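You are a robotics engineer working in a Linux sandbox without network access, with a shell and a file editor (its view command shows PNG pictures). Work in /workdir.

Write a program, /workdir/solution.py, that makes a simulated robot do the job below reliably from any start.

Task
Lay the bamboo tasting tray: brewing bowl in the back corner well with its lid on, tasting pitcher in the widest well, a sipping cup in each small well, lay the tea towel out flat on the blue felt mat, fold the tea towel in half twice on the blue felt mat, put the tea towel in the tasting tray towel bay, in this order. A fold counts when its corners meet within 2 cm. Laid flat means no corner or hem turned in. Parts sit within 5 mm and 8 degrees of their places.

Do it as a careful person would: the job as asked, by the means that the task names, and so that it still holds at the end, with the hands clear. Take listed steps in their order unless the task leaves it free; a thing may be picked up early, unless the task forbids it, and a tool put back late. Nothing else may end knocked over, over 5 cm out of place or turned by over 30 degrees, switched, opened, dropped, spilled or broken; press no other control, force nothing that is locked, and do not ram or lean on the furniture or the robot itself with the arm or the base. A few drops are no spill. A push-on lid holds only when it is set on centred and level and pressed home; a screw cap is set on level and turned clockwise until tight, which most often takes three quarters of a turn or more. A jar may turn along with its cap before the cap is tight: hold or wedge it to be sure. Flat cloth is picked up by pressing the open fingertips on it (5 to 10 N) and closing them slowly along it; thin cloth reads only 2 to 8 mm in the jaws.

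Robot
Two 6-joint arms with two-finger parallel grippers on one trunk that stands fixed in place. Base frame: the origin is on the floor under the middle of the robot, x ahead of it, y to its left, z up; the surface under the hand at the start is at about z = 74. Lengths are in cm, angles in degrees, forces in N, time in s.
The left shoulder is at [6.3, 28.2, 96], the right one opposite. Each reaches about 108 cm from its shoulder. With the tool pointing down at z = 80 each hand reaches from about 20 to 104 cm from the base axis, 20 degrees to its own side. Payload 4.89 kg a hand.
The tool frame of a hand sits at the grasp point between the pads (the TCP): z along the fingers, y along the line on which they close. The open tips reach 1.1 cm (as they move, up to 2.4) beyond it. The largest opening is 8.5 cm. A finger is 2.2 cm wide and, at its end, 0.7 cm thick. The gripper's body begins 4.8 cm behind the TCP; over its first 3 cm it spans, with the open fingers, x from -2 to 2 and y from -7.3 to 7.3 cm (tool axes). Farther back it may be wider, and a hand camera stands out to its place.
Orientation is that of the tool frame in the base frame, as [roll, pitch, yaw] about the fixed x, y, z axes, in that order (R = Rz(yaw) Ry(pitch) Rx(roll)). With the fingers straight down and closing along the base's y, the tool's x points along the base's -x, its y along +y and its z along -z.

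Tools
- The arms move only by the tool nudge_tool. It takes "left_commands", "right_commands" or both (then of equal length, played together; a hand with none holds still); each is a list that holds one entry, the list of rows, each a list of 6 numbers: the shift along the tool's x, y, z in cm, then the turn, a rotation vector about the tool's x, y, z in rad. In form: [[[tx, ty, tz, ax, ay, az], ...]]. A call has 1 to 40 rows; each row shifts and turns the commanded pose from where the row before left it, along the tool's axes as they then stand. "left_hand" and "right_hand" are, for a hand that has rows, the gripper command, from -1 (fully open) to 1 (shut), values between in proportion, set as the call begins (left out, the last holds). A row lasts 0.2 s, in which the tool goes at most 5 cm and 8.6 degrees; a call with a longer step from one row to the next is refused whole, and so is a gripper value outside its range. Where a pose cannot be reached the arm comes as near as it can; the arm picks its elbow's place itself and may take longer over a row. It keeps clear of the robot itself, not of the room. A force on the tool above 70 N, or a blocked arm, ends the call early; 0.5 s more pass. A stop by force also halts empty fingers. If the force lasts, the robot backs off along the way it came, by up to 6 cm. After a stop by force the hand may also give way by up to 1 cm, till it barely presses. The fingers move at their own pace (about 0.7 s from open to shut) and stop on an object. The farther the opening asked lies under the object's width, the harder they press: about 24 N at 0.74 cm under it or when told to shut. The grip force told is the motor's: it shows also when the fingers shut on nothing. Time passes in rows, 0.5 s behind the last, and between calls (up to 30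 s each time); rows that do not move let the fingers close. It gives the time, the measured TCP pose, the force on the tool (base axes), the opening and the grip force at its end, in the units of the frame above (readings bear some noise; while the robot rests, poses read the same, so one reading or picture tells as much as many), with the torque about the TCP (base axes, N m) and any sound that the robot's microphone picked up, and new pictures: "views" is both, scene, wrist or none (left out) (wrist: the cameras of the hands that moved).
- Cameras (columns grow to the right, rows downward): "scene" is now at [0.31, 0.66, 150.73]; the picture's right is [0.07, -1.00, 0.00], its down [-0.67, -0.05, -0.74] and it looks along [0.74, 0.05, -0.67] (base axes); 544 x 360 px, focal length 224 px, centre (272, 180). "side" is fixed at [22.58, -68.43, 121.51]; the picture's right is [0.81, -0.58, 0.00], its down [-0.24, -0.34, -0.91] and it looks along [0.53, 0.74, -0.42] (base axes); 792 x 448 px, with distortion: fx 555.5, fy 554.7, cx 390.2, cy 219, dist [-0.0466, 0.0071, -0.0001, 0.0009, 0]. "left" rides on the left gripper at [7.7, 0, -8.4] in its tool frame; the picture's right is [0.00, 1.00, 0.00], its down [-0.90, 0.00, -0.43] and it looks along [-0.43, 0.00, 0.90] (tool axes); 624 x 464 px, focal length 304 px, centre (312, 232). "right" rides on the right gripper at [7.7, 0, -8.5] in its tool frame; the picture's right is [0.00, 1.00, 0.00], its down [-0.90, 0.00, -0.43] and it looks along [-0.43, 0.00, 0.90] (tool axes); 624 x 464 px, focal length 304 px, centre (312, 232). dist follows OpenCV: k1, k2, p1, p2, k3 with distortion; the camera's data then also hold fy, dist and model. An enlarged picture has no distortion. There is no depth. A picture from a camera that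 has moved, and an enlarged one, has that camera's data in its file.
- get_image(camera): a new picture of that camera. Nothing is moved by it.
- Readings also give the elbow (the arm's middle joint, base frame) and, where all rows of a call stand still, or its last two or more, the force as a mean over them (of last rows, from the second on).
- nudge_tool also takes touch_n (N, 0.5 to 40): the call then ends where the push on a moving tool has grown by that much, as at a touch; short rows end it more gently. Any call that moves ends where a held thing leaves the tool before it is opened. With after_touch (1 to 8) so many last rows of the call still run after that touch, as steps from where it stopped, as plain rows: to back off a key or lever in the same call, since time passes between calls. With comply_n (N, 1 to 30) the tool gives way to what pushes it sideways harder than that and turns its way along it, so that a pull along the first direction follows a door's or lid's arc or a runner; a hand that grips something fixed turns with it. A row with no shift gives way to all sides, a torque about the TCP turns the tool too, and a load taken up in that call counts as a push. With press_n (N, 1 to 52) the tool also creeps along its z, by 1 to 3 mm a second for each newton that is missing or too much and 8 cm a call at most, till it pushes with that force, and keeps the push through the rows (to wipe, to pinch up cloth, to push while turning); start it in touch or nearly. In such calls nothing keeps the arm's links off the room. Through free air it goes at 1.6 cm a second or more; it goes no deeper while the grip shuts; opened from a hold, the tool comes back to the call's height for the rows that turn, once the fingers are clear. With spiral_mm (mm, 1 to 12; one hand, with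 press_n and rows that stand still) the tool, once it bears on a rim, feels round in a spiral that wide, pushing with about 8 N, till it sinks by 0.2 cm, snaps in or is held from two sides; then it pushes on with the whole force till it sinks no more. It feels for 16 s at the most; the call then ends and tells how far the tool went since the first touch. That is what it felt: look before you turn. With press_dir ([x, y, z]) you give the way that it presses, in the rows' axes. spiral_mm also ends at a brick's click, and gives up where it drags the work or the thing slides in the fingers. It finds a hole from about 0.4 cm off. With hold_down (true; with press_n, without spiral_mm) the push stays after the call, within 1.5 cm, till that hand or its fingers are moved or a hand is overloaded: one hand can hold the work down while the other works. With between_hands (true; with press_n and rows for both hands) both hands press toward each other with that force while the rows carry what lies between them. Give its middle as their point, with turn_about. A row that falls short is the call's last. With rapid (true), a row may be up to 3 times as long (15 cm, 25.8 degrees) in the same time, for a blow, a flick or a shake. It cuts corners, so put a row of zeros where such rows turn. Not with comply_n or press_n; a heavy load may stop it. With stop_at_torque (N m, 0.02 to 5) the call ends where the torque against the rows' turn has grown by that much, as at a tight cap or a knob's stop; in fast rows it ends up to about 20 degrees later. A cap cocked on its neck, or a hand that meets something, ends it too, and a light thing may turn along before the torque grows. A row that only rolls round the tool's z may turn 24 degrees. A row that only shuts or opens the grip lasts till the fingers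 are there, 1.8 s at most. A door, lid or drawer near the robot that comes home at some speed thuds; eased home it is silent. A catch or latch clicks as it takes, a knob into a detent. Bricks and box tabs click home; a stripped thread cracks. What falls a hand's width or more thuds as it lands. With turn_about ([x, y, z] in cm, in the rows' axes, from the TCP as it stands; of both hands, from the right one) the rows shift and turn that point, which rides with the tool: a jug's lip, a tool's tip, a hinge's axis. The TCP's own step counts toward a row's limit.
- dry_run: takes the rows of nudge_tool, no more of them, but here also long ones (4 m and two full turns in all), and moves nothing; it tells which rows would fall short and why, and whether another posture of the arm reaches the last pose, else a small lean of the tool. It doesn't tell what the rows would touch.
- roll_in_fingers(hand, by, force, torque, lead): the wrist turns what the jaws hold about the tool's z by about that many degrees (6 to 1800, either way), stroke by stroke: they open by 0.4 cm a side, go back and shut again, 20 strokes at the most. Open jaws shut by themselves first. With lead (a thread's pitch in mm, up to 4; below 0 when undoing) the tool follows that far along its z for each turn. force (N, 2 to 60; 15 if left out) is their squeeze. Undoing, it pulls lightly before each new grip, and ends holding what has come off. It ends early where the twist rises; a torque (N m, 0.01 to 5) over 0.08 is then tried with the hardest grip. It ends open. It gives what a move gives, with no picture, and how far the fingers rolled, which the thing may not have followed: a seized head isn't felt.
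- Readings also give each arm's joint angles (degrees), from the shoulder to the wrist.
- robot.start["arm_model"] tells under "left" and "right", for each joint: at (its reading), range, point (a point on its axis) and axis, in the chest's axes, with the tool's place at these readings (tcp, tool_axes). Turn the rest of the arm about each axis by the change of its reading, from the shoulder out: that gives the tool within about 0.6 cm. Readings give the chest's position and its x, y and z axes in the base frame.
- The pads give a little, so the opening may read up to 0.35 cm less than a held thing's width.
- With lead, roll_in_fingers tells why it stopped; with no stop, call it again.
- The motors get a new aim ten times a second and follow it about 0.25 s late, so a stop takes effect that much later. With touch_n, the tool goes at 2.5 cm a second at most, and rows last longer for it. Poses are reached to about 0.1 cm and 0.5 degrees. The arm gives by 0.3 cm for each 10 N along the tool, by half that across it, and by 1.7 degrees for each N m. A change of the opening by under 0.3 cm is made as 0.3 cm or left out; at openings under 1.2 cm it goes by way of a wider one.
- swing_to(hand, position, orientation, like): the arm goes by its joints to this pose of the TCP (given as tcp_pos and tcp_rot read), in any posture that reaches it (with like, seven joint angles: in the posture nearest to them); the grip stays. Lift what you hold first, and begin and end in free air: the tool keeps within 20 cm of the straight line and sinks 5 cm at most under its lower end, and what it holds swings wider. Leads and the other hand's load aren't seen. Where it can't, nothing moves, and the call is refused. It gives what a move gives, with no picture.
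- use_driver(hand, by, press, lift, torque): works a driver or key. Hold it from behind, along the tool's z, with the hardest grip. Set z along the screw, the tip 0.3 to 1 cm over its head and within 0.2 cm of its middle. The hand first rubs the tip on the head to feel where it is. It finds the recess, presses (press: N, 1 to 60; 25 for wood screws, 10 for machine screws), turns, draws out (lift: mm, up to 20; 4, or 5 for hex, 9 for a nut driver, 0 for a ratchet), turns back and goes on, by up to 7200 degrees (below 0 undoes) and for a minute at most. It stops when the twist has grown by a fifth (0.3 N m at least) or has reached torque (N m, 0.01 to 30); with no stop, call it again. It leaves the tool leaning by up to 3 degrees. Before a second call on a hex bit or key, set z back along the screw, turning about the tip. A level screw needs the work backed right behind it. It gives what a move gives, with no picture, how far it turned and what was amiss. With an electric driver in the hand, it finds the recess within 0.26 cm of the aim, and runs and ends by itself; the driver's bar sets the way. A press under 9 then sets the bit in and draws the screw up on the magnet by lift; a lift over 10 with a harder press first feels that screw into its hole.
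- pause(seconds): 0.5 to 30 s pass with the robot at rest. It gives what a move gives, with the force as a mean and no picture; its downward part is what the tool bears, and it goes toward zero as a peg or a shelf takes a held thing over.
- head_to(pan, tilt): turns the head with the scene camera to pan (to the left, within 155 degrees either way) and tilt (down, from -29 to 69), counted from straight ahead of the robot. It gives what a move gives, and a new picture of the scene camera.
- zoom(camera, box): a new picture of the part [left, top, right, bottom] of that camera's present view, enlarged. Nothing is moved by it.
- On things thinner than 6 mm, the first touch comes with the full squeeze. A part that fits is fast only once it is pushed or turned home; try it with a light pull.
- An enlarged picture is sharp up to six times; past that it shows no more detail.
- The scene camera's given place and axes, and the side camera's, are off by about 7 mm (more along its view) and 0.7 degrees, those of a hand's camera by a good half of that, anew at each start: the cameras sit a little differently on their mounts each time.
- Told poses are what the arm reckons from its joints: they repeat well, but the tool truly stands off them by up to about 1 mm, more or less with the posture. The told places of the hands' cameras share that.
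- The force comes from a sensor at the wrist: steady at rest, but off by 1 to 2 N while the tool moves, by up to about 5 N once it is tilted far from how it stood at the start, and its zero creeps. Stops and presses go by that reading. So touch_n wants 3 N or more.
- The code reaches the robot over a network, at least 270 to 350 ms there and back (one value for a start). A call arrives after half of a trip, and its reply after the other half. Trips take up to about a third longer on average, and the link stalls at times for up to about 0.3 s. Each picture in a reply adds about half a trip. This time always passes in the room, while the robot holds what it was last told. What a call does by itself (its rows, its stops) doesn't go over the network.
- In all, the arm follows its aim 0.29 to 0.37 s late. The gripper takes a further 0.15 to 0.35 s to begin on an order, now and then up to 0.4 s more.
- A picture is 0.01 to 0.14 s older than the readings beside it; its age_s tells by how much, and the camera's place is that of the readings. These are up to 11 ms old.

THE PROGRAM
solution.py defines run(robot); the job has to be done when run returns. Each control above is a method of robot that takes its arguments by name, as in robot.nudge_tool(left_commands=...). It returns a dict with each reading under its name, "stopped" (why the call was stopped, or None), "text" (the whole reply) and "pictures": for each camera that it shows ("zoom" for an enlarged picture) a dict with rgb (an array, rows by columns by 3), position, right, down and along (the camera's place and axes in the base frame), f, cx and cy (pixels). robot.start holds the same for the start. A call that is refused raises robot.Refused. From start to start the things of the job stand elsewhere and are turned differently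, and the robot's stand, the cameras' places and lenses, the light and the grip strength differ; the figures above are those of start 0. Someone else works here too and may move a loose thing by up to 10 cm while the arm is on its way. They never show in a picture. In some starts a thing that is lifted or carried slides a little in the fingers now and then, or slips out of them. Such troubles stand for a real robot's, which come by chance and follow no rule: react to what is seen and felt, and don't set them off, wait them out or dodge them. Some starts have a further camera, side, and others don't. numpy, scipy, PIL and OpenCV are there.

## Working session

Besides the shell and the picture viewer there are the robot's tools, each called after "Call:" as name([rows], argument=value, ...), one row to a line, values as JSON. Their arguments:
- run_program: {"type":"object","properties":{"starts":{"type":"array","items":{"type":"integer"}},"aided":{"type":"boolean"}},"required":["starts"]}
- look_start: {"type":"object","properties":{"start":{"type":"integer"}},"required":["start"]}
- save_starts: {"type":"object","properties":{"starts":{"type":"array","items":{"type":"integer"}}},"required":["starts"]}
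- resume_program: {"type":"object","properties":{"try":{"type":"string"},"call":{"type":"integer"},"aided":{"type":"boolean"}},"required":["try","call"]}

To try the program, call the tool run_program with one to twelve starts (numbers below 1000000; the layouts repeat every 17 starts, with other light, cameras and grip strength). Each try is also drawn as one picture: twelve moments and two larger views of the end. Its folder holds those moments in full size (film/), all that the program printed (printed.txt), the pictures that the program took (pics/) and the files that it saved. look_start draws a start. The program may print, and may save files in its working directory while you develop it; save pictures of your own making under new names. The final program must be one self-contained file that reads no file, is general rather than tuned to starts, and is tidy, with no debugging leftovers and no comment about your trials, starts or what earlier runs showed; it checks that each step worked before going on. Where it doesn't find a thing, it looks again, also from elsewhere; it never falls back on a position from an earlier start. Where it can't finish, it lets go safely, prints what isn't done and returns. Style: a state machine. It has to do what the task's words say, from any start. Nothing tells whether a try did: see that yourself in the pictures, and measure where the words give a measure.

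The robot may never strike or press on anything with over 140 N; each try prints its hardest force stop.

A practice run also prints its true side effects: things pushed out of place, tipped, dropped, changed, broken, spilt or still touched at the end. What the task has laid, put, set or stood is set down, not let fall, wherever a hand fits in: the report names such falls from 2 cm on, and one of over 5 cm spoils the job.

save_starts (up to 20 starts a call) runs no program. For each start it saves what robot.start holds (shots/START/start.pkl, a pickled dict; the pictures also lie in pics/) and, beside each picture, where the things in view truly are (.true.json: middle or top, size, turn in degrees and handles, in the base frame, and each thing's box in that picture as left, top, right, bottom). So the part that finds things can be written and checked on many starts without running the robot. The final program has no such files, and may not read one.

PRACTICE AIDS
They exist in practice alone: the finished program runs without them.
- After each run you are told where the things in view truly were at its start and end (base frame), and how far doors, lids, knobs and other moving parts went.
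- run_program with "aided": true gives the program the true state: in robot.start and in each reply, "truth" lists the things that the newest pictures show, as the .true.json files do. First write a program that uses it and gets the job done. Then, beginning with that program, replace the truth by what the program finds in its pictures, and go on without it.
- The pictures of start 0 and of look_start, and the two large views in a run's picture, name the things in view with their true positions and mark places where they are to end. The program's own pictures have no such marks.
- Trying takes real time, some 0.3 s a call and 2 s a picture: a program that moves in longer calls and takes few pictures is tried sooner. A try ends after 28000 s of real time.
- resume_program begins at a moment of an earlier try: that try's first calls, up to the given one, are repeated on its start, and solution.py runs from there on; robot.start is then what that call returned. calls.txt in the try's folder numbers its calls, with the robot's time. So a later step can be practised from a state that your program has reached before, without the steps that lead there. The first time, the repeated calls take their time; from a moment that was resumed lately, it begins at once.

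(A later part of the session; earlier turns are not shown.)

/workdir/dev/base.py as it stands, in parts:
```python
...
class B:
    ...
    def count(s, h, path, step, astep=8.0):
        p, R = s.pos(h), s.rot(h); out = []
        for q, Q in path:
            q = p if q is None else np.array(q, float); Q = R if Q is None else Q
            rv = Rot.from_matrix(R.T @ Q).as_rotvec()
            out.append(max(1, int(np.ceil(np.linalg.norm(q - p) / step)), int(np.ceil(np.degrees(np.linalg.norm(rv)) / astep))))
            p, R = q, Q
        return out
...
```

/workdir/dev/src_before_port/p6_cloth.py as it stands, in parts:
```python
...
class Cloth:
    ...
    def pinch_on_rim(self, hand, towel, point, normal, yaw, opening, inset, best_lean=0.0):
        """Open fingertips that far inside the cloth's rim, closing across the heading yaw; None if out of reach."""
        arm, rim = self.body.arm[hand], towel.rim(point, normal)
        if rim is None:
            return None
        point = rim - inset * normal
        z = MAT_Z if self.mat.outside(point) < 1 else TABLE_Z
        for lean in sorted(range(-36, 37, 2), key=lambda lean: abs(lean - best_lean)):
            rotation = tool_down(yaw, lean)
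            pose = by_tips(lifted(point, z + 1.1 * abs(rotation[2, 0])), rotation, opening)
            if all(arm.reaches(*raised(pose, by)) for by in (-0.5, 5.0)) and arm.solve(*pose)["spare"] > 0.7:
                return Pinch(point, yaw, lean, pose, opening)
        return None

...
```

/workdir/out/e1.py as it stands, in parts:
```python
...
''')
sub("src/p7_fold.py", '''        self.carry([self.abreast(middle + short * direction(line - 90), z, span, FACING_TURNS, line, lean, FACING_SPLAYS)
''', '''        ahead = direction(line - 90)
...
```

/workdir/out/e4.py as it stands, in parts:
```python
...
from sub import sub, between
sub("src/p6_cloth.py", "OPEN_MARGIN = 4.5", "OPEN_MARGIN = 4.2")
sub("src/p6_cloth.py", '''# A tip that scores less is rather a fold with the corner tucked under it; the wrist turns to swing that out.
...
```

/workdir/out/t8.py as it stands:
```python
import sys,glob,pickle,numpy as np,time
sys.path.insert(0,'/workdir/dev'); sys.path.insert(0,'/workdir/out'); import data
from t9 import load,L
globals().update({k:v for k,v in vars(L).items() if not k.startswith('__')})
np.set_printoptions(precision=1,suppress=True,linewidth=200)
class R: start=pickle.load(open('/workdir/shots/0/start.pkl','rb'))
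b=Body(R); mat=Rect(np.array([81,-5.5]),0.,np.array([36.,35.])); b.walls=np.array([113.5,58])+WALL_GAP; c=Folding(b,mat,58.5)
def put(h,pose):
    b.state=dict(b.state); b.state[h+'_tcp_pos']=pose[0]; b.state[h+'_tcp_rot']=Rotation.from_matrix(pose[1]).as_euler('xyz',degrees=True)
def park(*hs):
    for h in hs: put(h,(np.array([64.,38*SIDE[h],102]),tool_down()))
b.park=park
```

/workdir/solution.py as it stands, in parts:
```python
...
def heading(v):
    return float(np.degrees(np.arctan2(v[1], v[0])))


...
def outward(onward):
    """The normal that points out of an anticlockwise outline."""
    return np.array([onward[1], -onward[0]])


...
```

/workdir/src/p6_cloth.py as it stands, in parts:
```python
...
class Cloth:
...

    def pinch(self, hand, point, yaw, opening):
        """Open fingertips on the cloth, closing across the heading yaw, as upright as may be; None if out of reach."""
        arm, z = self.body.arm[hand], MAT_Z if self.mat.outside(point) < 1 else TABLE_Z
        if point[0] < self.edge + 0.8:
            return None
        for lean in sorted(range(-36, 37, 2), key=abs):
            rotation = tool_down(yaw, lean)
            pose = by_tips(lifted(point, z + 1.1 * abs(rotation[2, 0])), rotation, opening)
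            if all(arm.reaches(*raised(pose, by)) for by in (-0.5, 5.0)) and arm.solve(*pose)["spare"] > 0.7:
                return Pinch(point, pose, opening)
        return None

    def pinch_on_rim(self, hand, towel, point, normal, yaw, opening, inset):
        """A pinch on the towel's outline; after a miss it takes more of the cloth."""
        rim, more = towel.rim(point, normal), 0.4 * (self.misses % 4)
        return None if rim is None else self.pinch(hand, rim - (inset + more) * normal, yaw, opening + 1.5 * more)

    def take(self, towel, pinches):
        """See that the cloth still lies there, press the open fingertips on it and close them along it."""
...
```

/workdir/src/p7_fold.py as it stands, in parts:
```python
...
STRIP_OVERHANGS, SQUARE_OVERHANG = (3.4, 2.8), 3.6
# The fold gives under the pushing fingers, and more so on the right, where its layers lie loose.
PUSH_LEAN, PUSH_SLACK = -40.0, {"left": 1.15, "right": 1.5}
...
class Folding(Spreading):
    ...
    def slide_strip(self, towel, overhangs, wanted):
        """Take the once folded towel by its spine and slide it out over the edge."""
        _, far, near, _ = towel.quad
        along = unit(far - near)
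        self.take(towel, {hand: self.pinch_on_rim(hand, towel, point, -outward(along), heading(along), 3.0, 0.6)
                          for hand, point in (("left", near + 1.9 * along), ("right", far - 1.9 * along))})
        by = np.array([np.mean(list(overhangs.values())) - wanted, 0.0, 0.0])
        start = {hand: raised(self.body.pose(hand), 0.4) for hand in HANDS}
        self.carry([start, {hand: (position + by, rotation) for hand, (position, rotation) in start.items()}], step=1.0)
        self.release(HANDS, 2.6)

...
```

```bash
cd /workdir && cat src/p8_job.py
```

```text
# ---------------------------------------------------------------- the job

STEPS = ("lay the tea things in the tray", "lay the towel out flat on the mat", "fold the towel in half",
         "fold it in half again", "put it in the bay")
CRUMPLED, SPREAD, FOLDED_ONCE, FOLDED_TWICE, STOWED = range(5)
MOST_VISITS = {"find_mat": 6, "calibrate_cameras": 3, "measure_table": 3, "inspect_tray": 24, "take_thing": 18,
               "carry_thing": 16, "set_thing_down": 16, "inspect_towel": 70}
# So often a step with the towel is tried before the towel is spread anew.
MOST_TRIES = 3
MOST_TROUBLES_IN_A_ROW = 6


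class Job:
    """A state machine: each state is a method that does one step, checks it and gives the next state."""

    def __init__(self, robot):
        self.robot = robot
        self.body = Body(robot)
        self.mat = self.table = self.cloth = None
        self.mat_views = []
        self.visits, self.tries = Counter(), Counter()
        self.fallback = self.find_mat
        self.tray_laid, self.stage = False, CRUMPLED
        self.bowl_offset = np.zeros(2)
        self.thing = self.grip = self.turn_by = self.target = None
        self.towel = self.towel_place = self.flat_size = self.lengths = self.overhangs = self.wanted = None
        self.area_at_lift = 0.0

    def run(self):
        state, troubles = self.find_mat, 0
        while (state is not None and troubles < MOST_TROUBLES_IN_A_ROW
               and self.visits[state.__name__] < MOST_VISITS.get(state.__name__, 12)):
            self.visits[state.__name__] += 1
            self.tries[state.__name__] += 1
            try:
                state, troubles = state(), 0
            except (Trouble, ValueError, self.robot.Refused) as trouble:
                print(f"{state.__name__}: {trouble}")
                self.let_go()
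                state, troubles = self.find_towel if isinstance(trouble, Lost) else self.fallback, troubles + 1
        self.let_go()
        left_over = STEPS[:1] * (not self.tray_laid) + STEPS[1 + self.stage:]
        print("Not done: " + "; ".join(left_over) if left_over else "Done.")

    def let_go(self):
        """Set down whatever the hands hold, open them and lift them clear."""
        body = self.body
        if self.fallback == self.inspect_towel:
            self.cloth.put_down()
        for hand in HANDS:
            if body.squeeze(hand) > 2 and body.opening(hand) > 1.2:
                body.shift([hand], (TABLE_Z + 2 - body.position(hand)[2]) * UP, step=0.3, touch_n=4)
                body.hold([hand], opening=min(body.opening(hand) + 1.8, MAX_OPENING))
            if body.position(hand)[2] < TABLE_Z + 14:
                body.shift([hand], (TABLE_Z + 15 - body.position(hand)[2]) * UP)
            if body.opening(hand) < MAX_OPENING - 0.3:
                body.hold([hand], opening=MAX_OPENING)

    def look_around(self, attempt):
        """A picture from the head, which turns elsewhere with each attempt."""
        return self.body.overview(pan=(-30, 0, 30)[attempt % 3])

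    # ---- finding the work place

    def find_mat(self):
        """Find the mat with the head's camera, turning the head if it isn't in the picture."""
        view = self.look_around(self.visits["find_mat"])
        view = replace(view, clear=(view.hsv[..., 0] > 211).astype(np.float32) + (view.hsv[..., 0] < 190))
        self.mat = rough_place([view], BLUE, MAT_Z, Rect(np.array([82.0, 0.0]), 0.0, np.array([70.0, 150.0])), 6.0)
        if self.mat is None:
            return self.find_mat
        return self.calibrate_cameras

    def calibrate_cameras(self):
        """Each hand looks at the mat from several sides, which shows how its camera is really mounted."""
        body = self.body
        for hand, other in (("right", "left"), ("left", "right")):
            body.park(other)
            body.camera_error[hand], views = np.zeros(6), []
            for x, y, z, yaw, lean in ((-4, 3, 29, 80, 0), (-11, 8, 26, 0, 0), (0, 0, 14, 0, 0),
                                       (-1, 3, 16, -90, -15), (-4, 3, 29, -90, 0)):
                place = lifted(self.mat.centre + (x, y * SIDE[hand]), TABLE_Z + z)
                body.travel(hand, (place, tool_down(yaw * SIDE[hand], lean)), opening=MAX_OPENING, settle=1)
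                views.append(body.look(hand))
            result = calibrate(views, self.mat.centre)
            if result is None:
                raise Trouble("the mat's outline is not clear")
            body.camera_error[hand], self.mat = result
            self.mat_views += [view.shifted(body.camera_error[hand]) for view in views]
        return self.measure_table

    def look_down(self, places):
        """The left hand's pictures from over these places, which count from the middle of the mat."""
        body, views = self.body, []
        for place in sorted(places, key=lambda place: place[1], reverse=body.position("left")[1] > 22):
            body.travel("left", (lifted(self.mat.centre + place, TABLE_Z + 23), tool_down(-110, -25)),
                        opening=MAX_OPENING, settle=1)
            views.append(body.look("left"))
        return views

    def measure_table(self):
        """Find the table's front edge, over which the towel is to stand out, and the edges by the walls."""
        body, mat = self.body, self.mat
        self.fallback = self.measure_table
        views = self.mat_views + self.look_down(np.array([(-1, 16), (13, 41)]) - 4 * self.visits["measure_table"])
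        front, back, left = (table_edge(views, mat.centre + start, np.array(way)) for start, way in (
            ((-mat.size[0] / 2 - 1, 0), (-1, 0)), ((mat.size[0] / 2 + 1, 0), (1, 0)), ((15, 42), (0, 1))))
        body.walls = np.array([back, left]) + WALL_GAP
        self.table, self.cloth = Table(body, mat), Folding(body, mat, front)
        return self.inspect_tray

    # ---- the tea things

    def survey(self):
        """Look over the table's left part, and from further places if something is missing."""
        table, views = self.table, []
        area = Rect(self.mat.centre + (5, 25), 0.0, np.array([58.0, 80.0]))
        for places in (((-1, 8), (5, 24), (9, 41), (-5, 41)), ((-12, -5), (-8, 20), (10, 30), (-8, 48))):
            views += self.look_down(places)
            tray = find_tray(views, area, table.tray)
            if tray is None:
                continue
            table.tray = tray
            table.things = find_things(views, area, table.tray, self.mat)
            lid = self.seated(LID, lifted(table.tray.at(*WELLS[0][1]), WELL_Z + LID_SEAT), 1.5)
            if lid is not None:
                table.things = [thing for thing in table.things if thing.kind is not BOWL]
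                table.things.append(Thing(BOWL, lifted(table.tray.at(*WELLS[0][1] + self.bowl_offset), WELL_Z)))
            if len(table.things) + (self.grip is not None) >= sum(kind.count for kind in KINDS):
                break
        if tray is None:
            raise Trouble("the tray is not to be seen")
        return views

    def seated(self, kind, goal, within=0.35):
        return next((thing for thing in self.table.things if thing.kind is kind
                     and dist(thing.foot[:2], goal[:2]) < within and abs(thing.foot[2] - goal[2]) < 0.5), None)

    def goal(self, kind, well):
        if kind is LID:
            return lifted(self.table.tray.at(*well + self.bowl_offset), WELL_Z + LID_SEAT)
        return lifted(self.table.tray.at(*well), WELL_Z)

    def inspect_tray(self):
        """See which things sit in their places, and choose the next one."""
        self.grip, self.tray_laid, self.fallback = None, False, self.inspect_tray
        self.body.park("right")
        views, table, done = self.survey(), self.table, []
        for kind, well, _ in (WELLS[0], (LID, *WELLS[0][1:]), *WELLS[1:]):
            goal = self.goal(kind, well)
            thing = self.seated(kind, goal)
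            if thing is None:
                break
            done.append(thing)
            if kind is BOWL:
                self.bowl_offset = table.tray.local(thing.foot) - well
        else:
            self.tray_laid = True
            return self.withdraw if self.stage == STOWED else self.find_towel
        spare = [thing for thing in table.things if thing.kind is kind and not any(thing is d for d in done)]
        if not spare:
            raise Trouble(f"the {kind.name} is not to be seen")
        self.thing, self.target = min(spare, key=lambda thing: dist(thing.foot, goal)), goal
        self.turn_by = wrap(table.tray.yaw - spout_heading(views, self.thing)) if kind is PITCHER else None
        return self.take_thing

    def ignored(self):
        """The things that the held one may come close to."""
        return [self.thing] + [thing for thing in self.table.things if thing.kind is BOWL and self.thing.kind is LID
                               and thing.foot[2] > TABLE_Z + 1]

    def take_thing(self):
        """Come down on the thing, looking again on the way, and grip it."""
        body, table, thing = self.body, self.table, self.thing
        kind = thing.kind
        grip = table.plan_grip(thing, self.target, self.ignored(), self.turn_by)
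        if grip is None:
            self.target, self.turn_by = table.free_spot(thing), None
            grip = table.plan_grip(thing, self.target, self.ignored(), None)
        if grip is None:
            raise Trouble(f"no way to take the {kind.name}")
        body.travel("left", raised(grip.pose(thing.foot), HOVER), opening=MAX_OPENING, settle=1)
        for height in (kind.bite + 1.5, 0.0):
            view = body.look("left")
            seen = locate([view], kind, thing.foot, 1.0)
            if seen.score < LEAST_SCORE or dist(seen.foot, thing.foot) > 0.7 or self.neighbour_moved(view):
                self.let_go()
                return self.inspect_tray
            thing.foot = seen.foot
            if height:
                body.go({"left": [raised(grip.pose(thing.foot), height)]}, step=2.5, opening=grip.opening, settle=1)
        if body.move({"left": [grip.pose(thing.foot)]}, step=0.3, touch_n=5):
            if body.position("left")[2] > grip.pose(thing.foot)[0][2] + 0.4:
                raise Trouble(f"the fingers met something beside the {kind.name}")
            body.shift(["left"], 0.12 * UP)
        body.hold(["left"], opening=max(kind.grip_width - 1.2, 0.0))
        if abs(body.opening("left") - kind.grip_width) > 0.55 or body.squeeze("left") < 5:
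            body.hold(["left"], opening=grip.opening)
            raise Trouble(f"the {kind.name} is not in the fingers")
        self.grip = grip
        return self.carry_thing

    def neighbour_moved(self, view):
        """Whether a thing that this picture should show is gone from its place."""
        for thing in self.table.things:
            if (thing is not self.thing and thing.foot[2] < TABLE_Z + 1 and dist(thing.foot, self.thing.foot) < 18
                    and view.sample(view.clear, thing.rim[None]).min() > 0.9
                    and locate([view], thing.kind, thing.foot, 0.8).score < 0.7 * LEAST_SCORE):
                return True
        return False

    def carry_thing(self):
        """Lift the thing and carry it low to its place; it goes back if it slides or the tray has moved."""
        body, table, grip, thing = self.body, self.table, self.grip, self.thing
        foot = body.position("left") - grip.pose(np.zeros(3))[0]
        cost, release = table.best_release(grip, self.target, self.ignored(), self.turn_by)
        if cost == np.inf:
            raise Trouble(f"no room to set the {thing.kind.name} down")
        path = table.carry_path(grip, foot, release, self.target, self.ignored())
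        gripped = body.look("left")
        body.go({"left": path[:1]}, step=1.2, settle=2)
        if sameness(gripped, body.look("left"), thing) < LEAST_SAMENESS:
            print(f"The {thing.kind.name} has slid in the fingers.")
            self.target = foot
            return self.set_thing_down
        body.go({"left": path[1:]}, step=2.5, settle=1)
        if body.opening("left") < thing.kind.grip_width - 0.8:
            raise Trouble(f"the {thing.kind.name} has left the fingers")
        held = Thing(thing.kind, body.position("left") - release.pose(np.zeros(3))[0])
        view = body.look("left").without(np.vstack([held.rim, lifted(held.rim, held.foot[2])]))
        if table.tray.outside(self.target) < 0 and fit_tray([view], table.tray, 0.45)[1] < 0.2:
            print("The tray is no longer where it was.")
            body.go({"left": path[-2::-1]}, step=2.5)
            self.target = foot
        else:
            self.grip = release
        return self.set_thing_down

    def set_thing_down(self):
        """Lower the thing till it touches; if it meets the edge of its seat, feel round for the lowest spot."""
        body = self.body
        position, rotation = self.grip.pose(self.target)

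        def height_at(offset, rise):
            for stop, rise in ((0.7, rise), (-1.3, 0.0)):
                z = body.position("left")[2] + rise
                body.go({"left": [raised(body.pose("left"), rise), (lifted(position[:2] + offset, z), rotation)]},
                        step=0.5)
                if body.shift(["left"], (position[2] + stop - z) * UP, step=0.13, touch_n=3.5):
                    break
            return body.position("left")[2] - position[2]

        offsets = [np.zeros(2), *(0.35 * direction(np.arange(0, 360, 60)).T)]
        heights = [height_at(offsets[0], 0.0)]
        if self.table.tray.outside(self.target) < 0:
            while heights[-1] > max(0.27, heights[0] - 0.25) and len(heights) < len(offsets):
                heights.append(height_at(offsets[len(heights)], 0.9))
            if heights[-1] > max(0.27, heights[0] - 0.25):
                height_at(offsets[0], 0.9)
        body.hold(["left"], opening=self.grip.opening)
        body.shift(["left"], (HOVER - 2) * UP, step=2.0)
        body.hold(["left"], opening=MAX_OPENING)
        return self.inspect_tray

    # ---- the towel

    def find_towel(self):
        """With the hands out of the way, the head's camera shows roughly where the towel lies."""
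        self.body.park(*HANDS)
        patch = Patch(self.mat.centre, (32.0, 60.0), 0.4)
        blot, _ = red_blot(patch, [self.look_around(self.visits["find_towel"])], CLOTH_Z, self.mat.centre)
        self.towel_place, self.fallback = patch.points[blot].mean(0), self.inspect_towel
        return self.inspect_towel

    def inspect_towel(self):
        """Look at the towel, and go on with the step that suits its shape, unless that has failed too often."""
        towel = self.towel = self.cloth.look(self.towel_place)
        looked_at, self.towel_place = self.towel_place, towel.centre
        if not towel.whole and dist(looked_at, towel.centre) > 3:
            return self.inspect_towel
        stage, step = self.judge(towel)
        if stage not in (CRUMPLED, STOWED) and self.tries[step.__name__] >= MOST_TRIES:
            step = self.spread_towel
        if step == self.spread_towel and towel.outline[:, 0].min() < self.cloth.edge + 0.5:
            return self.draw_back
        self.stage = stage
        return step

    def judge(self, towel):
        """How far the towel has come, and the step that is due."""
        on_mat = self.mat.outside(towel.outline).max() < 1.0
        if on_mat and towel.is_flat(self.visits["spread_towel"]):
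            self.flat_size = np.sort(TOWEL_SIZE)[np.argsort(towel.box.size)]
            return SPREAD, self.fold_once
        if self.stage == CRUMPLED or abs(towel.box.yaw) > 20:
            return CRUMPLED, self.spread_towel
        if on_mat:
            self.lengths = {hand: np.ptp(towel.extent(y)) for hand, y in self.cloth.lanes(towel).items()}
        strip = halved(self.flat_size, 0)[::-1]
        if towel.is_folded(strip) and (on_mat or self.stage >= FOLDED_ONCE):
            ready = self.hangs_over(np.interp(strip[0], TOWEL_SIZE, STRIP_OVERHANGS), self.fold_again)
            return FOLDED_ONCE, self.fold_again if ready else self.slide_strip
        slack = 1.2 if self.stage >= FOLDED_TWICE else 0.0
        if towel.is_folded(halved(strip, 0), slack) and self.stage >= (FOLDED_ONCE if on_mat else FOLDED_TWICE):
            if bay_of(self.table.tray).outside(towel.outline).max() < 0.3:
                return STOWED, self.inspect_tray
            if self.table.tray.outside(towel.outline).min() > 0:
                ready = self.hangs_over(SQUARE_OVERHANG, self.stow_square)
                return FOLDED_TWICE, self.stow_square if ready else self.push_square
        return CRUMPLED, self.spread_towel

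    def hangs_over(self, wanted, step):
        """Whether the towel stands out over the table's edge far enough for a step; each miss asks for more."""
        self.overhangs = self.cloth.overhangs(self.towel)
        self.wanted = wanted + 0.5 * self.tries[step.__name__]
        return min(self.overhangs.values()) > self.wanted - 1.1

    def spread_towel(self):
        """Lift the towel by a hem; by one tip if there is none, or if the last lift did not open it further."""
        towel, cloth = self.towel, self.cloth
        opened = towel.area > min(1.1 * self.area_at_lift, 0.7 * TOWEL_SIZE.prod())
        lift = cloth.plan_lift(towel) if opened and self.tries["spread_towel"] <= MOST_TRIES else None
        self.stage = CRUMPLED
        if lift is None:
            cloth.shake_out(towel)
        else:
            cloth.spread(towel, *lift)
        self.area_at_lift = 0.0 if lift is None else towel.area
        self.tries.clear()
        self.towel_place = self.mat.centre
        return self.inspect_towel

    def draw_back(self):
        self.towel_place = self.towel.centre + (12, 0)
        self.cloth.draw_back(self.towel)
        if self.visits["draw_back"] == 1:
            self.tries.clear()
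        return self.inspect_towel

    def fold_once(self):
        self.towel_place = self.mat.centre
        self.cloth.fold_flat(self.towel, self.flat_size[0])
        return self.inspect_towel

    def slide_strip(self):
        self.towel_place = np.array([self.cloth.edge + 4, self.towel.centre[1]])
        self.cloth.slide_strip(self.towel, self.overhangs, self.wanted)
        return self.inspect_towel

    def fold_again(self):
        self.cloth.fold_strip(self.towel, self.overhangs, self.lengths)
        self.towel_place = np.array([self.cloth.edge + 14, self.towel.centre[1]])
        return self.find_bay

    def find_bay(self):
        """See where the tray stands now."""
        self.body.park("right")
        self.survey()
        return self.inspect_towel

    def push_square(self):
        self.towel_place = np.array([self.cloth.edge + 2, self.towel.centre[1]])
        self.cloth.push_square(self.towel, self.overhangs, self.wanted)
        return self.inspect_towel

    def stow_square(self):
        bay = bay_of(self.table.tray)
        self.cloth.stow(self.towel, self.overhangs, np.mean(list(self.lengths.values())), bay)
        self.towel_place = bay.centre
        return self.inspect_towel

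    def withdraw(self):
        self.body.park(*HANDS)


def run(robot):
    Job(robot).run()
```

```bash
cd /workdir && cat out/t43.py; cat tools/build.py
```

```text
import sys; sys.path.insert(0,'/workdir/out')
from t8 import *
vs,near,tw=load(sorted(glob.glob('/workdir/runs/047_start6/d_*slide_strip.pkl'))[0])
def pose(pt,yaw,lean):
    R=tool_down(yaw,lean); return by_tips(lifted(pt,MAT_Z+1.1*abs(R[2,0])),R,3.0)
for dy in (0,2,-2):
  print('dy',dy)
  for h,p in c.abreast(np.array([77,-6+dy]),26.6,22.,FACING_TURNS).items(): put(h,p)
  for ll in (-10,-5,0,5,10,15):
    row=[]
    for rl in (-10,-5,0,5,10):
        up={'left':raised(pose((66.7,.3+dy),1.5,ll),5),'right':raised(pose((90.2,.9+dy),1.5,rl),5)}
        row.append('%5.1f/%4.1f'%(min(b.room(s) for s in b.steps(as_paths([up]))),b.room(up)))
    print('%4d'%ll,*row)
print(c.pinch('right',np.array([90.2,.9]),1.5,3.).pose[1][:,2])
import glob
parts = [open(f).read().strip("\n") for f in sorted(glob.glob("/workdir/src/p*.py"))]
open("/workdir/solution.py", "w").write("\n\n\n".join(parts) + "\n")
```

```bash
cd /workdir && python out/t43.py; cat src/p1_robot.py | sed -n 1,306p
```

```text
dy 0
 -10  -9.0/-9.0  -9.0/-9.0  -9.0/-9.0  -9.0/-9.0  -3.5/-3.5
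  -5  -9.0/-9.0  -9.0/-9.0  -9.0/-9.0  -9.0/-9.0  -1.8/-1.8
   0  -9.0/-9.0  -9.0/-9.0  -9.0/-9.0  -9.0/-9.0  -0.1/ 0.0
   5  -9.0/-9.0  -9.0/-9.0  -9.0/-9.0  -9.0/-9.0   1.5/ 2.0
  10  -9.0/-9.0  -9.0/-9.0  -9.0/-9.0  -9.0/-9.0   3.2/ 3.9
  15  -9.0/-9.0  -9.0/-9.0  -9.0/-9.0  -9.0/-9.0   4.6/ 5.6
dy 2
 -10  -9.0/-9.0  -9.0/-9.0  -9.0/-9.0  -9.0/-9.0  -3.3/-3.3
  -5  -9.0/-9.0  -9.0/-9.0  -9.0/-9.0  -9.0/-9.0  -1.6/-1.6
   0  -9.0/-9.0  -9.0/-9.0  -9.0/-9.0  -9.0/-9.0   0.1/ 0.2
   5  -9.0/-9.0  -9.0/-9.0  -9.0/-9.0  -9.0/-9.0   1.7/ 2.2
  10  -9.0/-9.0  -9.0/-9.0  -9.0/-9.0  -9.0/-9.0   3.4/ 4.1
  15  -9.0/-9.0  -9.0/-9.0  -9.0/-9.0  -9.0/-9.0   4.8/ 5.8
dy -2
 -10  -9.0/-9.0  -9.0/-9.0  -9.0/-9.0  -2.3/-2.2  -3.7/-3.7
  -5  -9.0/-9.0  -9.0/-9.0  -9.0/-9.0  -0.7/-0.2  -2.0/-2.0
   0  -9.0/-9.0  -9.0/-9.0  -9.0/-9.0   0.9/ 1.9  -0.4/-0.1
   5  -9.0/-9.0  -9.0/-9.0  -9.0/-9.0   2.4/ 3.9   1.3/ 1.9
  10  -9.0/-9.0  -9.0/-9.0  -9.0/-9.0   4.0/ 6.0   3.0/ 3.8
  15  -9.0/-9.0  -9.0/-9.0  -9.0/-9.0   5.4/ 7.8   4.4/ 5.5
[ 0.1  0.  -1. ]


# ---------------------------------------------------------------- arms and cameras

class Arm:
    """Closed-form kinematics of one arm, in the elbow-up posture that it starts in."""

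    def __init__(self, start, hand):
        model = start["arm_model"][hand]
        point, axis = np.array(model["point"]), np.array(model["axis"])
        self.base = point[0] + start["chest position"]
        self.side = SIDE[hand]
        across = axis[1]

        def in_plane(v):
            return np.linalg.norm(v - across * (v @ across))

        self.upper = in_plane(point[3] - point[1])
        self.fore = in_plane(point[4] - point[3])
        self.offset = abs((point[5] - point[0]) @ across)
        self.wrist_link = abs((point[6] - point[5]) @ axis[5])
        self.tool_link = abs((model["tcp"] - point[5]) @ axis[6])

    def solve(self, position, rotation):
        """The joints' places for a tool pose, the reach left over and the wrist's roll."""
        wrist = position - self.tool_link * rotation[:, 2]
        flat = (wrist - self.base)[:2]
        swing = np.degrees(np.arcsin(min(1.0, self.offset / np.linalg.norm(flat))))
        ahead = lifted(direction(heading(flat) + self.side * swing), 0.0)
        left = np.cross(UP, ahead)
        link = unit(np.cross(rotation[:, 2], left))
        knuckle = wrist - self.wrist_link * link
        end = knuckle + self.side * self.offset * left
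        span = dist(end, self.base)
        along = (span ** 2 + self.upper ** 2 - self.fore ** 2) / (2 * span)
        chord = unit(end - self.base)
        rise = np.sqrt(max(self.upper ** 2 - along ** 2, 0.0))
        return dict(wrist=wrist, knuckle=knuckle, end=end, outward=self.side * left,
                    elbow=self.base + along * chord + rise * np.cross(chord, left),
                    spare=self.upper + self.fore - span,
                    roll=np.degrees(np.arctan2(rotation[:, 1] @ link, -rotation[:, 0] @ link)))

    def reaches(self, position, rotation):
        joints = self.solve(position, rotation)
        return joints["spare"] > 0.3 and abs(joints["roll"]) < 171

    def blendable(self, position, rotation):
        """A pose as place, yaw and lean, so that blends of two never wind the wrist past its stop."""
        *_, z, w = Rotation.from_matrix(rotation @ FINGERS_DOWN).as_quat()
        ahead = heading(position - self.base) + 10 * self.side
        yaw = ahead + wrap(np.degrees(2 * np.arctan2(z, w)) - ahead)
        lean = Rotation.from_matrix(turn(UP, -yaw) @ rotation @ FINGERS_DOWN).as_rotvec()
        return np.r_[position, np.radians(yaw), lean[:2]]

    @staticmethod
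    def unblended(numbers):
        spin = Rotation.from_rotvec(numbers[3] * UP) * Rotation.from_rotvec([*numbers[4:], 0.0])
        return numbers[:3], spin.as_matrix() @ FINGERS_DOWN

    def spheres(self, position, rotation):
        """The forearm, the wrist, the gripper's body and the camera."""
        j = self.solve(position, rotation)
        link = unit(j["wrist"] - j["knuckle"])

        def on_tool(*local):
            return position + rotation @ local

        return np.vstack([
            beads(j["elbow"], j["elbow"] - 14 * j["outward"], 5.8, 3),
            beads(j["elbow"], j["end"], 4.2, 9),
            beads(j["end"] + 2 * j["outward"], j["knuckle"], 4.2, 5),
            beads(j["knuckle"] - 2 * link, j["wrist"], 4.2, 4),
            beads(j["wrist"] - 2 * rotation[:, 2], on_tool(0, 0, -11), 4.3, 5),
            beads(on_tool(0, -4.5, -6), on_tool(0, 4.5, -6), 2.6, 4),
            beads(on_tool(8, 0, -9.5), on_tool(8, 0, -9.5), 3.0, 1)])


def white_balance(rgb):
    """Gains that make the pale, bright parts of a picture grey."""
    colours = rgb[::4, ::4].reshape(-1, 3) + 1.0
    pale = colours[colours.min(1) > 0.68 * colours.max(1)]
    if len(pale) < 200:
        return np.ones(3)
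    pale = pale[pale.sum(1) >= np.percentile(pale.sum(1), 60)]
    return 1 / np.median(pale / pale.mean(1, keepdims=True), 0)


@dataclass
class View:
    """A picture with the pose and the lens of its camera."""
    rgb: np.ndarray
    position: np.ndarray
    axes: np.ndarray
    focal: float
    centre: np.ndarray
    clear: np.ndarray

    @classmethod
    def of(cls, picture, gains):
        axes = np.column_stack([picture["right"], picture["down"], picture["along"]])
        rgb = (picture["rgb"] * gains / 255).astype(np.float32)
        return cls(rgb, np.array(picture["position"], float), Rotation.from_matrix(axes).as_matrix(),
                   picture["f"], np.array([picture["cx"], picture["cy"]]), np.ones(rgb.shape[:2], np.float32))

    def without(self, points):
        """The same picture with the body that these points span marked as hiding what lies behind it."""
        hull = cv2.convexHull(np.clip(self.project(points), -9999, 9999).astype(np.int32))
        return replace(self, clear=cv2.fillConvexPoly(self.clear.copy(), hull, 0.0))

    def without_fingers(self, position, rotation, opening=MAX_OPENING):
        tip, pad, view = tip_reach(opening), opening / 2, self
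        boxes = [((-2.0, 2.0), (-7.6, 7.6), (-6.5, -4.7))]
        for side in (-1, 1):
            boxes.append(((-1.35, 1.35), (side * (pad - 0.2), side * (pad + 1.0)), (-3.5, tip + 0.25)))
            boxes.append(((-1.7, 1.7), (side * (pad - 0.5), side * (pad + 3.3)), (-5.0, tip - 4.1)))
        for box in boxes:
            view = view.without(position + np.array(list(product(*box))) @ rotation.T)
        return view

    @cached_property
    def hsv(self):
        return cv2.cvtColor(cv2.GaussianBlur(self.rgb, (0, 0), 0.8), cv2.COLOR_RGB2HSV)

    def coloured(self, colour):
        """1 where the picture shows that colour, else 0."""
        hue, spread, saturation = colour
        return ((np.abs(wrap(self.hsv[..., 0] - hue)) < spread) & (self.hsv[..., 1] > saturation)
                & (self.hsv[..., 2] > 0.07)).astype(np.float32)

    def shifted(self, error):
        """The same picture with a mounting error (cm and rad, in the camera's axes) taken out."""
        return replace(self, position=self.position + self.axes @ error[:3],
                       axes=self.axes @ Rotation.from_rotvec(error[3:6]).as_matrix())

    def project(self, points):
        local = (np.asarray(points, float) - self.position) @ self.axes
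        return self.centre + self.focal * local[..., :2] / np.maximum(local[..., 2:], 1e-3)

    def rays(self, pixels):
        return lifted((np.asarray(pixels, float) - self.centre) / self.focal, 1.0) @ self.axes.T

    def on_plane(self, pixels, z):
        rays = self.rays(pixels)
        return (self.position + rays * (z - self.position[2]) / rays[..., 2:])[..., :2]

    def sample(self, image, points, outside=0.0):
        """The values of an image of this view's size at a 2-D array of points."""
        uv = np.clip(self.project(points) - 0.5, -9, 9999).astype(np.float32)
        return cv2.remap(image, uv[..., 0], uv[..., 1], cv2.INTER_LINEAR,
                         borderMode=cv2.BORDER_CONSTANT, borderValue=(outside,) * 3)


class Body:
    """The robot's controls in terms of poses in the base frame. A path is a list of (position, rotation)."""

    def __init__(self, robot):
        self.robot = robot
        self.state = robot.start
        self.arm = {hand: Arm(robot.start, hand) for hand in HANDS}
        self.camera_error = {hand: np.zeros(6) for hand in HANDS}
        self.gains = {name: white_balance(picture["rgb"]) for name, picture in robot.start["pictures"].items()}
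        self.walls = np.full(2, np.inf)

    def position(self, hand):
        return np.array(self.state[hand + "_tcp_pos"], float)

    def rotation(self, hand):
        return Rotation.from_euler("xyz", self.state[hand + "_tcp_rot"], degrees=True).as_matrix()

    def pose(self, hand):
        return self.position(hand), self.rotation(hand)

    def opening(self, hand):
        return self.state[hand + "_grip_width"]

    def squeeze(self, hand):
        return self.state[hand + "_finger_force"]

    def force(self, hand):
        return np.array(self.state.get(hand + "_mean force", self.state[hand + "_ft_force"]), float)

    def look(self, hand):
        picture = self.robot.get_image(camera=hand)["pictures"][hand]
        view = View.of(picture, self.gains[hand]).shifted(self.camera_error[hand])
        return view.without_fingers(*self.pose(hand), self.opening(hand))

    def overview(self, pan=0):
        return View.of(self.robot.head_to(pan=pan, tilt=45)["pictures"]["scene"], self.gains["scene"])

    def room(self, poses):
        """The least clearance of the arms from the walls and from each other; negative if out of reach."""
        if not all(self.arm[hand].reaches(*pose) for hand, pose in poses.items()):
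            return -9.0
        balls = {hand: self.arm[hand].spheres(*poses.get(hand, self.pose(hand))) for hand in HANDS}
        return min(gap(*balls.values()), *((self.walls - balls[hand][:, :2] - balls[hand][:, 3:]).min()
                                           for hand in poses))

    def steps(self, paths, step=4.5, start=None):
        """The poses, row by row, that take the hands along their paths in step with each other."""
        now = {hand: self.arm[hand].blendable(*(start[hand] if start else self.pose(hand))) for hand in paths}
        steps = []
        for goals in zip(*paths.values()):
            ends = {hand: self.arm[hand].blendable(*goal) for hand, goal in zip(paths, goals)}
            legs = [ends[hand] - now[hand] for hand in paths]
            count = max(max(np.linalg.norm(leg[:3]) / step, (abs(leg[3]) + np.linalg.norm(leg[4:])) / 0.148)
                        for leg in legs)
            for share in np.linspace(0, 1, int(count) + 2)[1:]:
                steps.append({hand: Arm.unblended(now[hand] + share * leg) for hand, leg in zip(paths, legs)})
            now = ends
        return steps

    def is_free(self, paths, start=None):
        """Whether the paths keep clear; from a tight spot they may lead out, but no further in."""
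        before = self.room(start or {hand: self.pose(hand) for hand in paths})
        for poses in self.steps(paths, start=start):
            room = self.room(poses)
            if room < min(LEAST_ROOM, before - 0.02):
                return False
            before = room
        return before >= LEAST_ROOM

    def rows(self, paths, step):
        """Each hand's steps along its path as shifts and turns in the tool's axes."""
        rows = {hand: [] for hand in paths}
        last = {hand: self.pose(hand) for hand in paths}
        for poses in self.steps(paths, step):
            for hand, (position, rotation) in poses.items():
                before, axes = last[hand]
                rows[hand].append([*((position - before) @ axes).tolist(),
                                   *Rotation.from_matrix(axes.T @ rotation).as_rotvec().tolist()])
            last = poses
        return rows

    def allows(self, paths):
        """Whether the robot itself finds a short way within its joints' ranges and clear of its own body."""
        call = {hand + "_commands": [part[:MOST_ROWS]] for hand, part in self.rows(paths, 3.0).items()}
        return self.is_free(paths) and "fall short" not in self.robot.dry_run(**call)["text"]

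    def move(self, paths, step=4.5, opening=None, settle=0, **options):
        """Follow the paths; gives the reason if the hands did not get to their ends."""
        rows = {hand: part + [[0.0] * 6] * settle for hand, part in self.rows(paths, step).items()}
        last = {hand: path[-1] if path else self.pose(hand) for hand, path in paths.items()}
        for first in range(0, len(next(iter(rows.values()))), MOST_ROWS):
            call = {hand + "_commands": [part[first:first + MOST_ROWS]] for hand, part in rows.items()}
            if opening is not None and first == 0:
                call.update({hand + "_hand": float(np.clip(1 - 2 * opening / MAX_OPENING, -1, 1)) for hand in rows})
            self.state = self.robot.nudge_tool(**call, **options)
            if self.state["stopped"]:
                return self.state["stopped"]
        if "press_n" not in options and any(
                dist(self.position(hand), position) > 1.0 or np.trace(self.rotation(hand).T @ rotation) < 2.99
                for hand, (position, rotation) in last.items()):
            return "the arm fell short"
        return None

    def go(self, paths, **options):
        """A move through free air, which has to be possible and to arrive."""
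        if not self.is_free(paths):
            raise Trouble("no free way for the arm")
        reason = self.move(paths, **options)
        if reason:
            raise Trouble(reason)

    def ways(self, hand, pose):
        """The straight path to a pose above the table, and paths through open space."""
        here, base = self.pose(hand), self.arm[hand].base
        z = max(here[0][2], pose[0][2], TABLE_Z + 20)
        ways = [[pose]]
        for hub in (lifted(base[:2] + 72 * unit((pose[0] - base)[:2]), z), np.array([68.0, 24.0 * SIDE[hand], z])):
            ways += [[(hub, here[1]), (hub, pose[1]), pose], [(hub, tool_down()), (hub, pose[1]), pose]]
        return ways

    def in_turn(self, poses):
        """All paths on which one hand after the other goes to its pose."""
        for order in permutations(poses):
            for ways in product(*(self.ways(hand, poses[hand]) for hand in order)):
                stations = [{hand: self.pose(hand) for hand in poses}]
                for hand, pose in ((hand, pose) for hand, way in zip(order, ways) for pose in way):
                    stations.append({**stations[-1], hand: pose})
                yield as_paths(stations[1:])

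    def travel(self, hand, pose, **options):
        """Go to a pose above the table by the first free way."""
        self.go(next(filter(self.is_free, self.in_turn({hand: pose})), {hand: [pose]}), **options)

    def travel_both(self, poses, **options):
        """The hands go to poses above the table: together if they can, else in turn from their own sides."""
        paths = as_paths([poses])
        if not self.is_free(paths):
            self.park(*HANDS)
            paths = next(filter(self.is_free, self.in_turn(poses)), paths)
        self.go(paths, **options)

    def park(self, *hands):
        """Take these hands, open, to their own sides, high above the table."""
        for hand in sorted(hands, key=lambda hand: -SIDE[hand] * self.position(hand)[1]):
            self.travel(hand, (np.array([64.0, 38.0 * SIDE[hand], TABLE_Z + 28]), tool_down()), opening=MAX_OPENING)

    def hold(self, hands, rows=1, **options):
        """Rows that stand still, for working the fingers or pressing."""
        return self.move({hand: [] for hand in hands}, settle=rows, **options)

    def shift(self, hands, by, **options):
        return self.move({hand: [(self.position(hand) + by, self.rotation(hand))] for hand in hands}, **options)
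```

```bash
cd /workdir && cat > out/ed49.py <<'EOF'
def sub(path, old, new):
    s = open(path).read()
    assert s.count(old) == 1, (path, old, s.count(old))
    open(path, "w").write(s.replace(old, new))

sub("src/p6_cloth.py",
'''    def pinch(self, hand, point, yaw, opening):
        """Open fingertips on the cloth, closing across the heading yaw, as upright as may be; None if out of reach."""
''',
'''    def pinch(self, hand, point, yaw, opening, best_lean=0):
        """Open fingertips on the cloth, closing across the heading yaw and leaning as needed; None if out of reach."""
''')
sub("src/p6_cloth.py",
'''        for lean in sorted(range(-36, 37, 2), key=abs):
''',
'''        for lean in sorted(range(-36, 37, 2), key=lambda lean: abs(lean - best_lean)):
''')
sub("src/p6_cloth.py",
'''    def pinch_on_rim(self, hand, towel, point, normal, yaw, opening, inset):
''',
'''    def pinch_on_rim(self, hand, towel, point, normal, yaw, opening, inset, best_lean=0):
''')
sub("src/p6_cloth.py",
'''        return None if rim is None else self.pinch(hand, rim - (inset + more) * normal, yaw, opening + 1.5 * more)
''',
'''        if rim is None:
            return None
        return self.pinch(hand, rim - (inset + more) * normal, yaw, opening + 1.5 * more, best_lean)
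''')
sub("src/p7_fold.py",
'''# The fold gives under the pushing fingers''',
'''# One hand works behind the other on the strip, so the near one leans away to leave room for the far one's wrist.
SLIDE_LEANS = {"left": 8, "right": 0}
# The fold gives under the pushing fingers''')
sub("src/p7_fold.py",
'''        self.take(towel, {hand: self.pinch_on_rim(hand, towel, point, -outward(along), heading(along), 3.0, 0.6)
''',
'''        self.take(towel, {hand: self.pinch_on_rim(hand, towel, point, -outward(along), heading(along), 3.0, 0.6,
                                                  SLIDE_LEANS[hand])
''')
EOF
python out/ed49.py && python tools/build.py && awk 'length>120' solution.py | wc -l && python -c "import solution" && diff keep/sol048.py solution.py; cp solution.py keep/sol049.py; cat runs/048_start126/printed.txt
```

```text
0
1104,1105c1104,1105
<     def pinch(self, hand, point, yaw, opening):
<         """Open fingertips on the cloth, closing across the heading yaw, as upright as may be; None if out of reach."""
---
>     def pinch(self, hand, point, yaw, opening, best_lean=0):
>         """Open fingertips on the cloth, closing across the heading yaw and leaning as needed; None if out of reach."""
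1109c1109
<         for lean in sorted(range(-36, 37, 2), key=abs):
---
>         for lean in sorted(range(-36, 37, 2), key=lambda lean: abs(lean - best_lean)):
1116c1116
<     def pinch_on_rim(self, hand, towel, point, normal, yaw, opening, inset):
---
>     def pinch_on_rim(self, hand, towel, point, normal, yaw, opening, inset, best_lean=0):
1119c1119,1121
<         return None if rim is None else self.pinch(hand, rim - (inset + more) * normal, yaw, opening + 1.5 * more)
---
>         if rim is None:
>             return None
>         return self.pinch(hand, rim - (inset + more) * normal, yaw, opening + 1.5 * more, best_lean)
1376a1379,1380
> # One hand works behind the other on the strip, so the near one leans away to leave room for the far one's wrist.
> SLIDE_LEANS = {"left": 8, "right": 0}
1414c1418,1419
<         self.take(towel, {hand: self.pinch_on_rim(hand, towel, point, -outward(along), heading(along), 3.0, 0.6)
---
>         self.take(towel, {hand: self.pinch_on_rim(hand, towel, point, -outward(along), heading(along), 3.0, 0.6,
>                                                   SLIDE_LEANS[hand])
slide_strip: no free way for the arm
Done.
```

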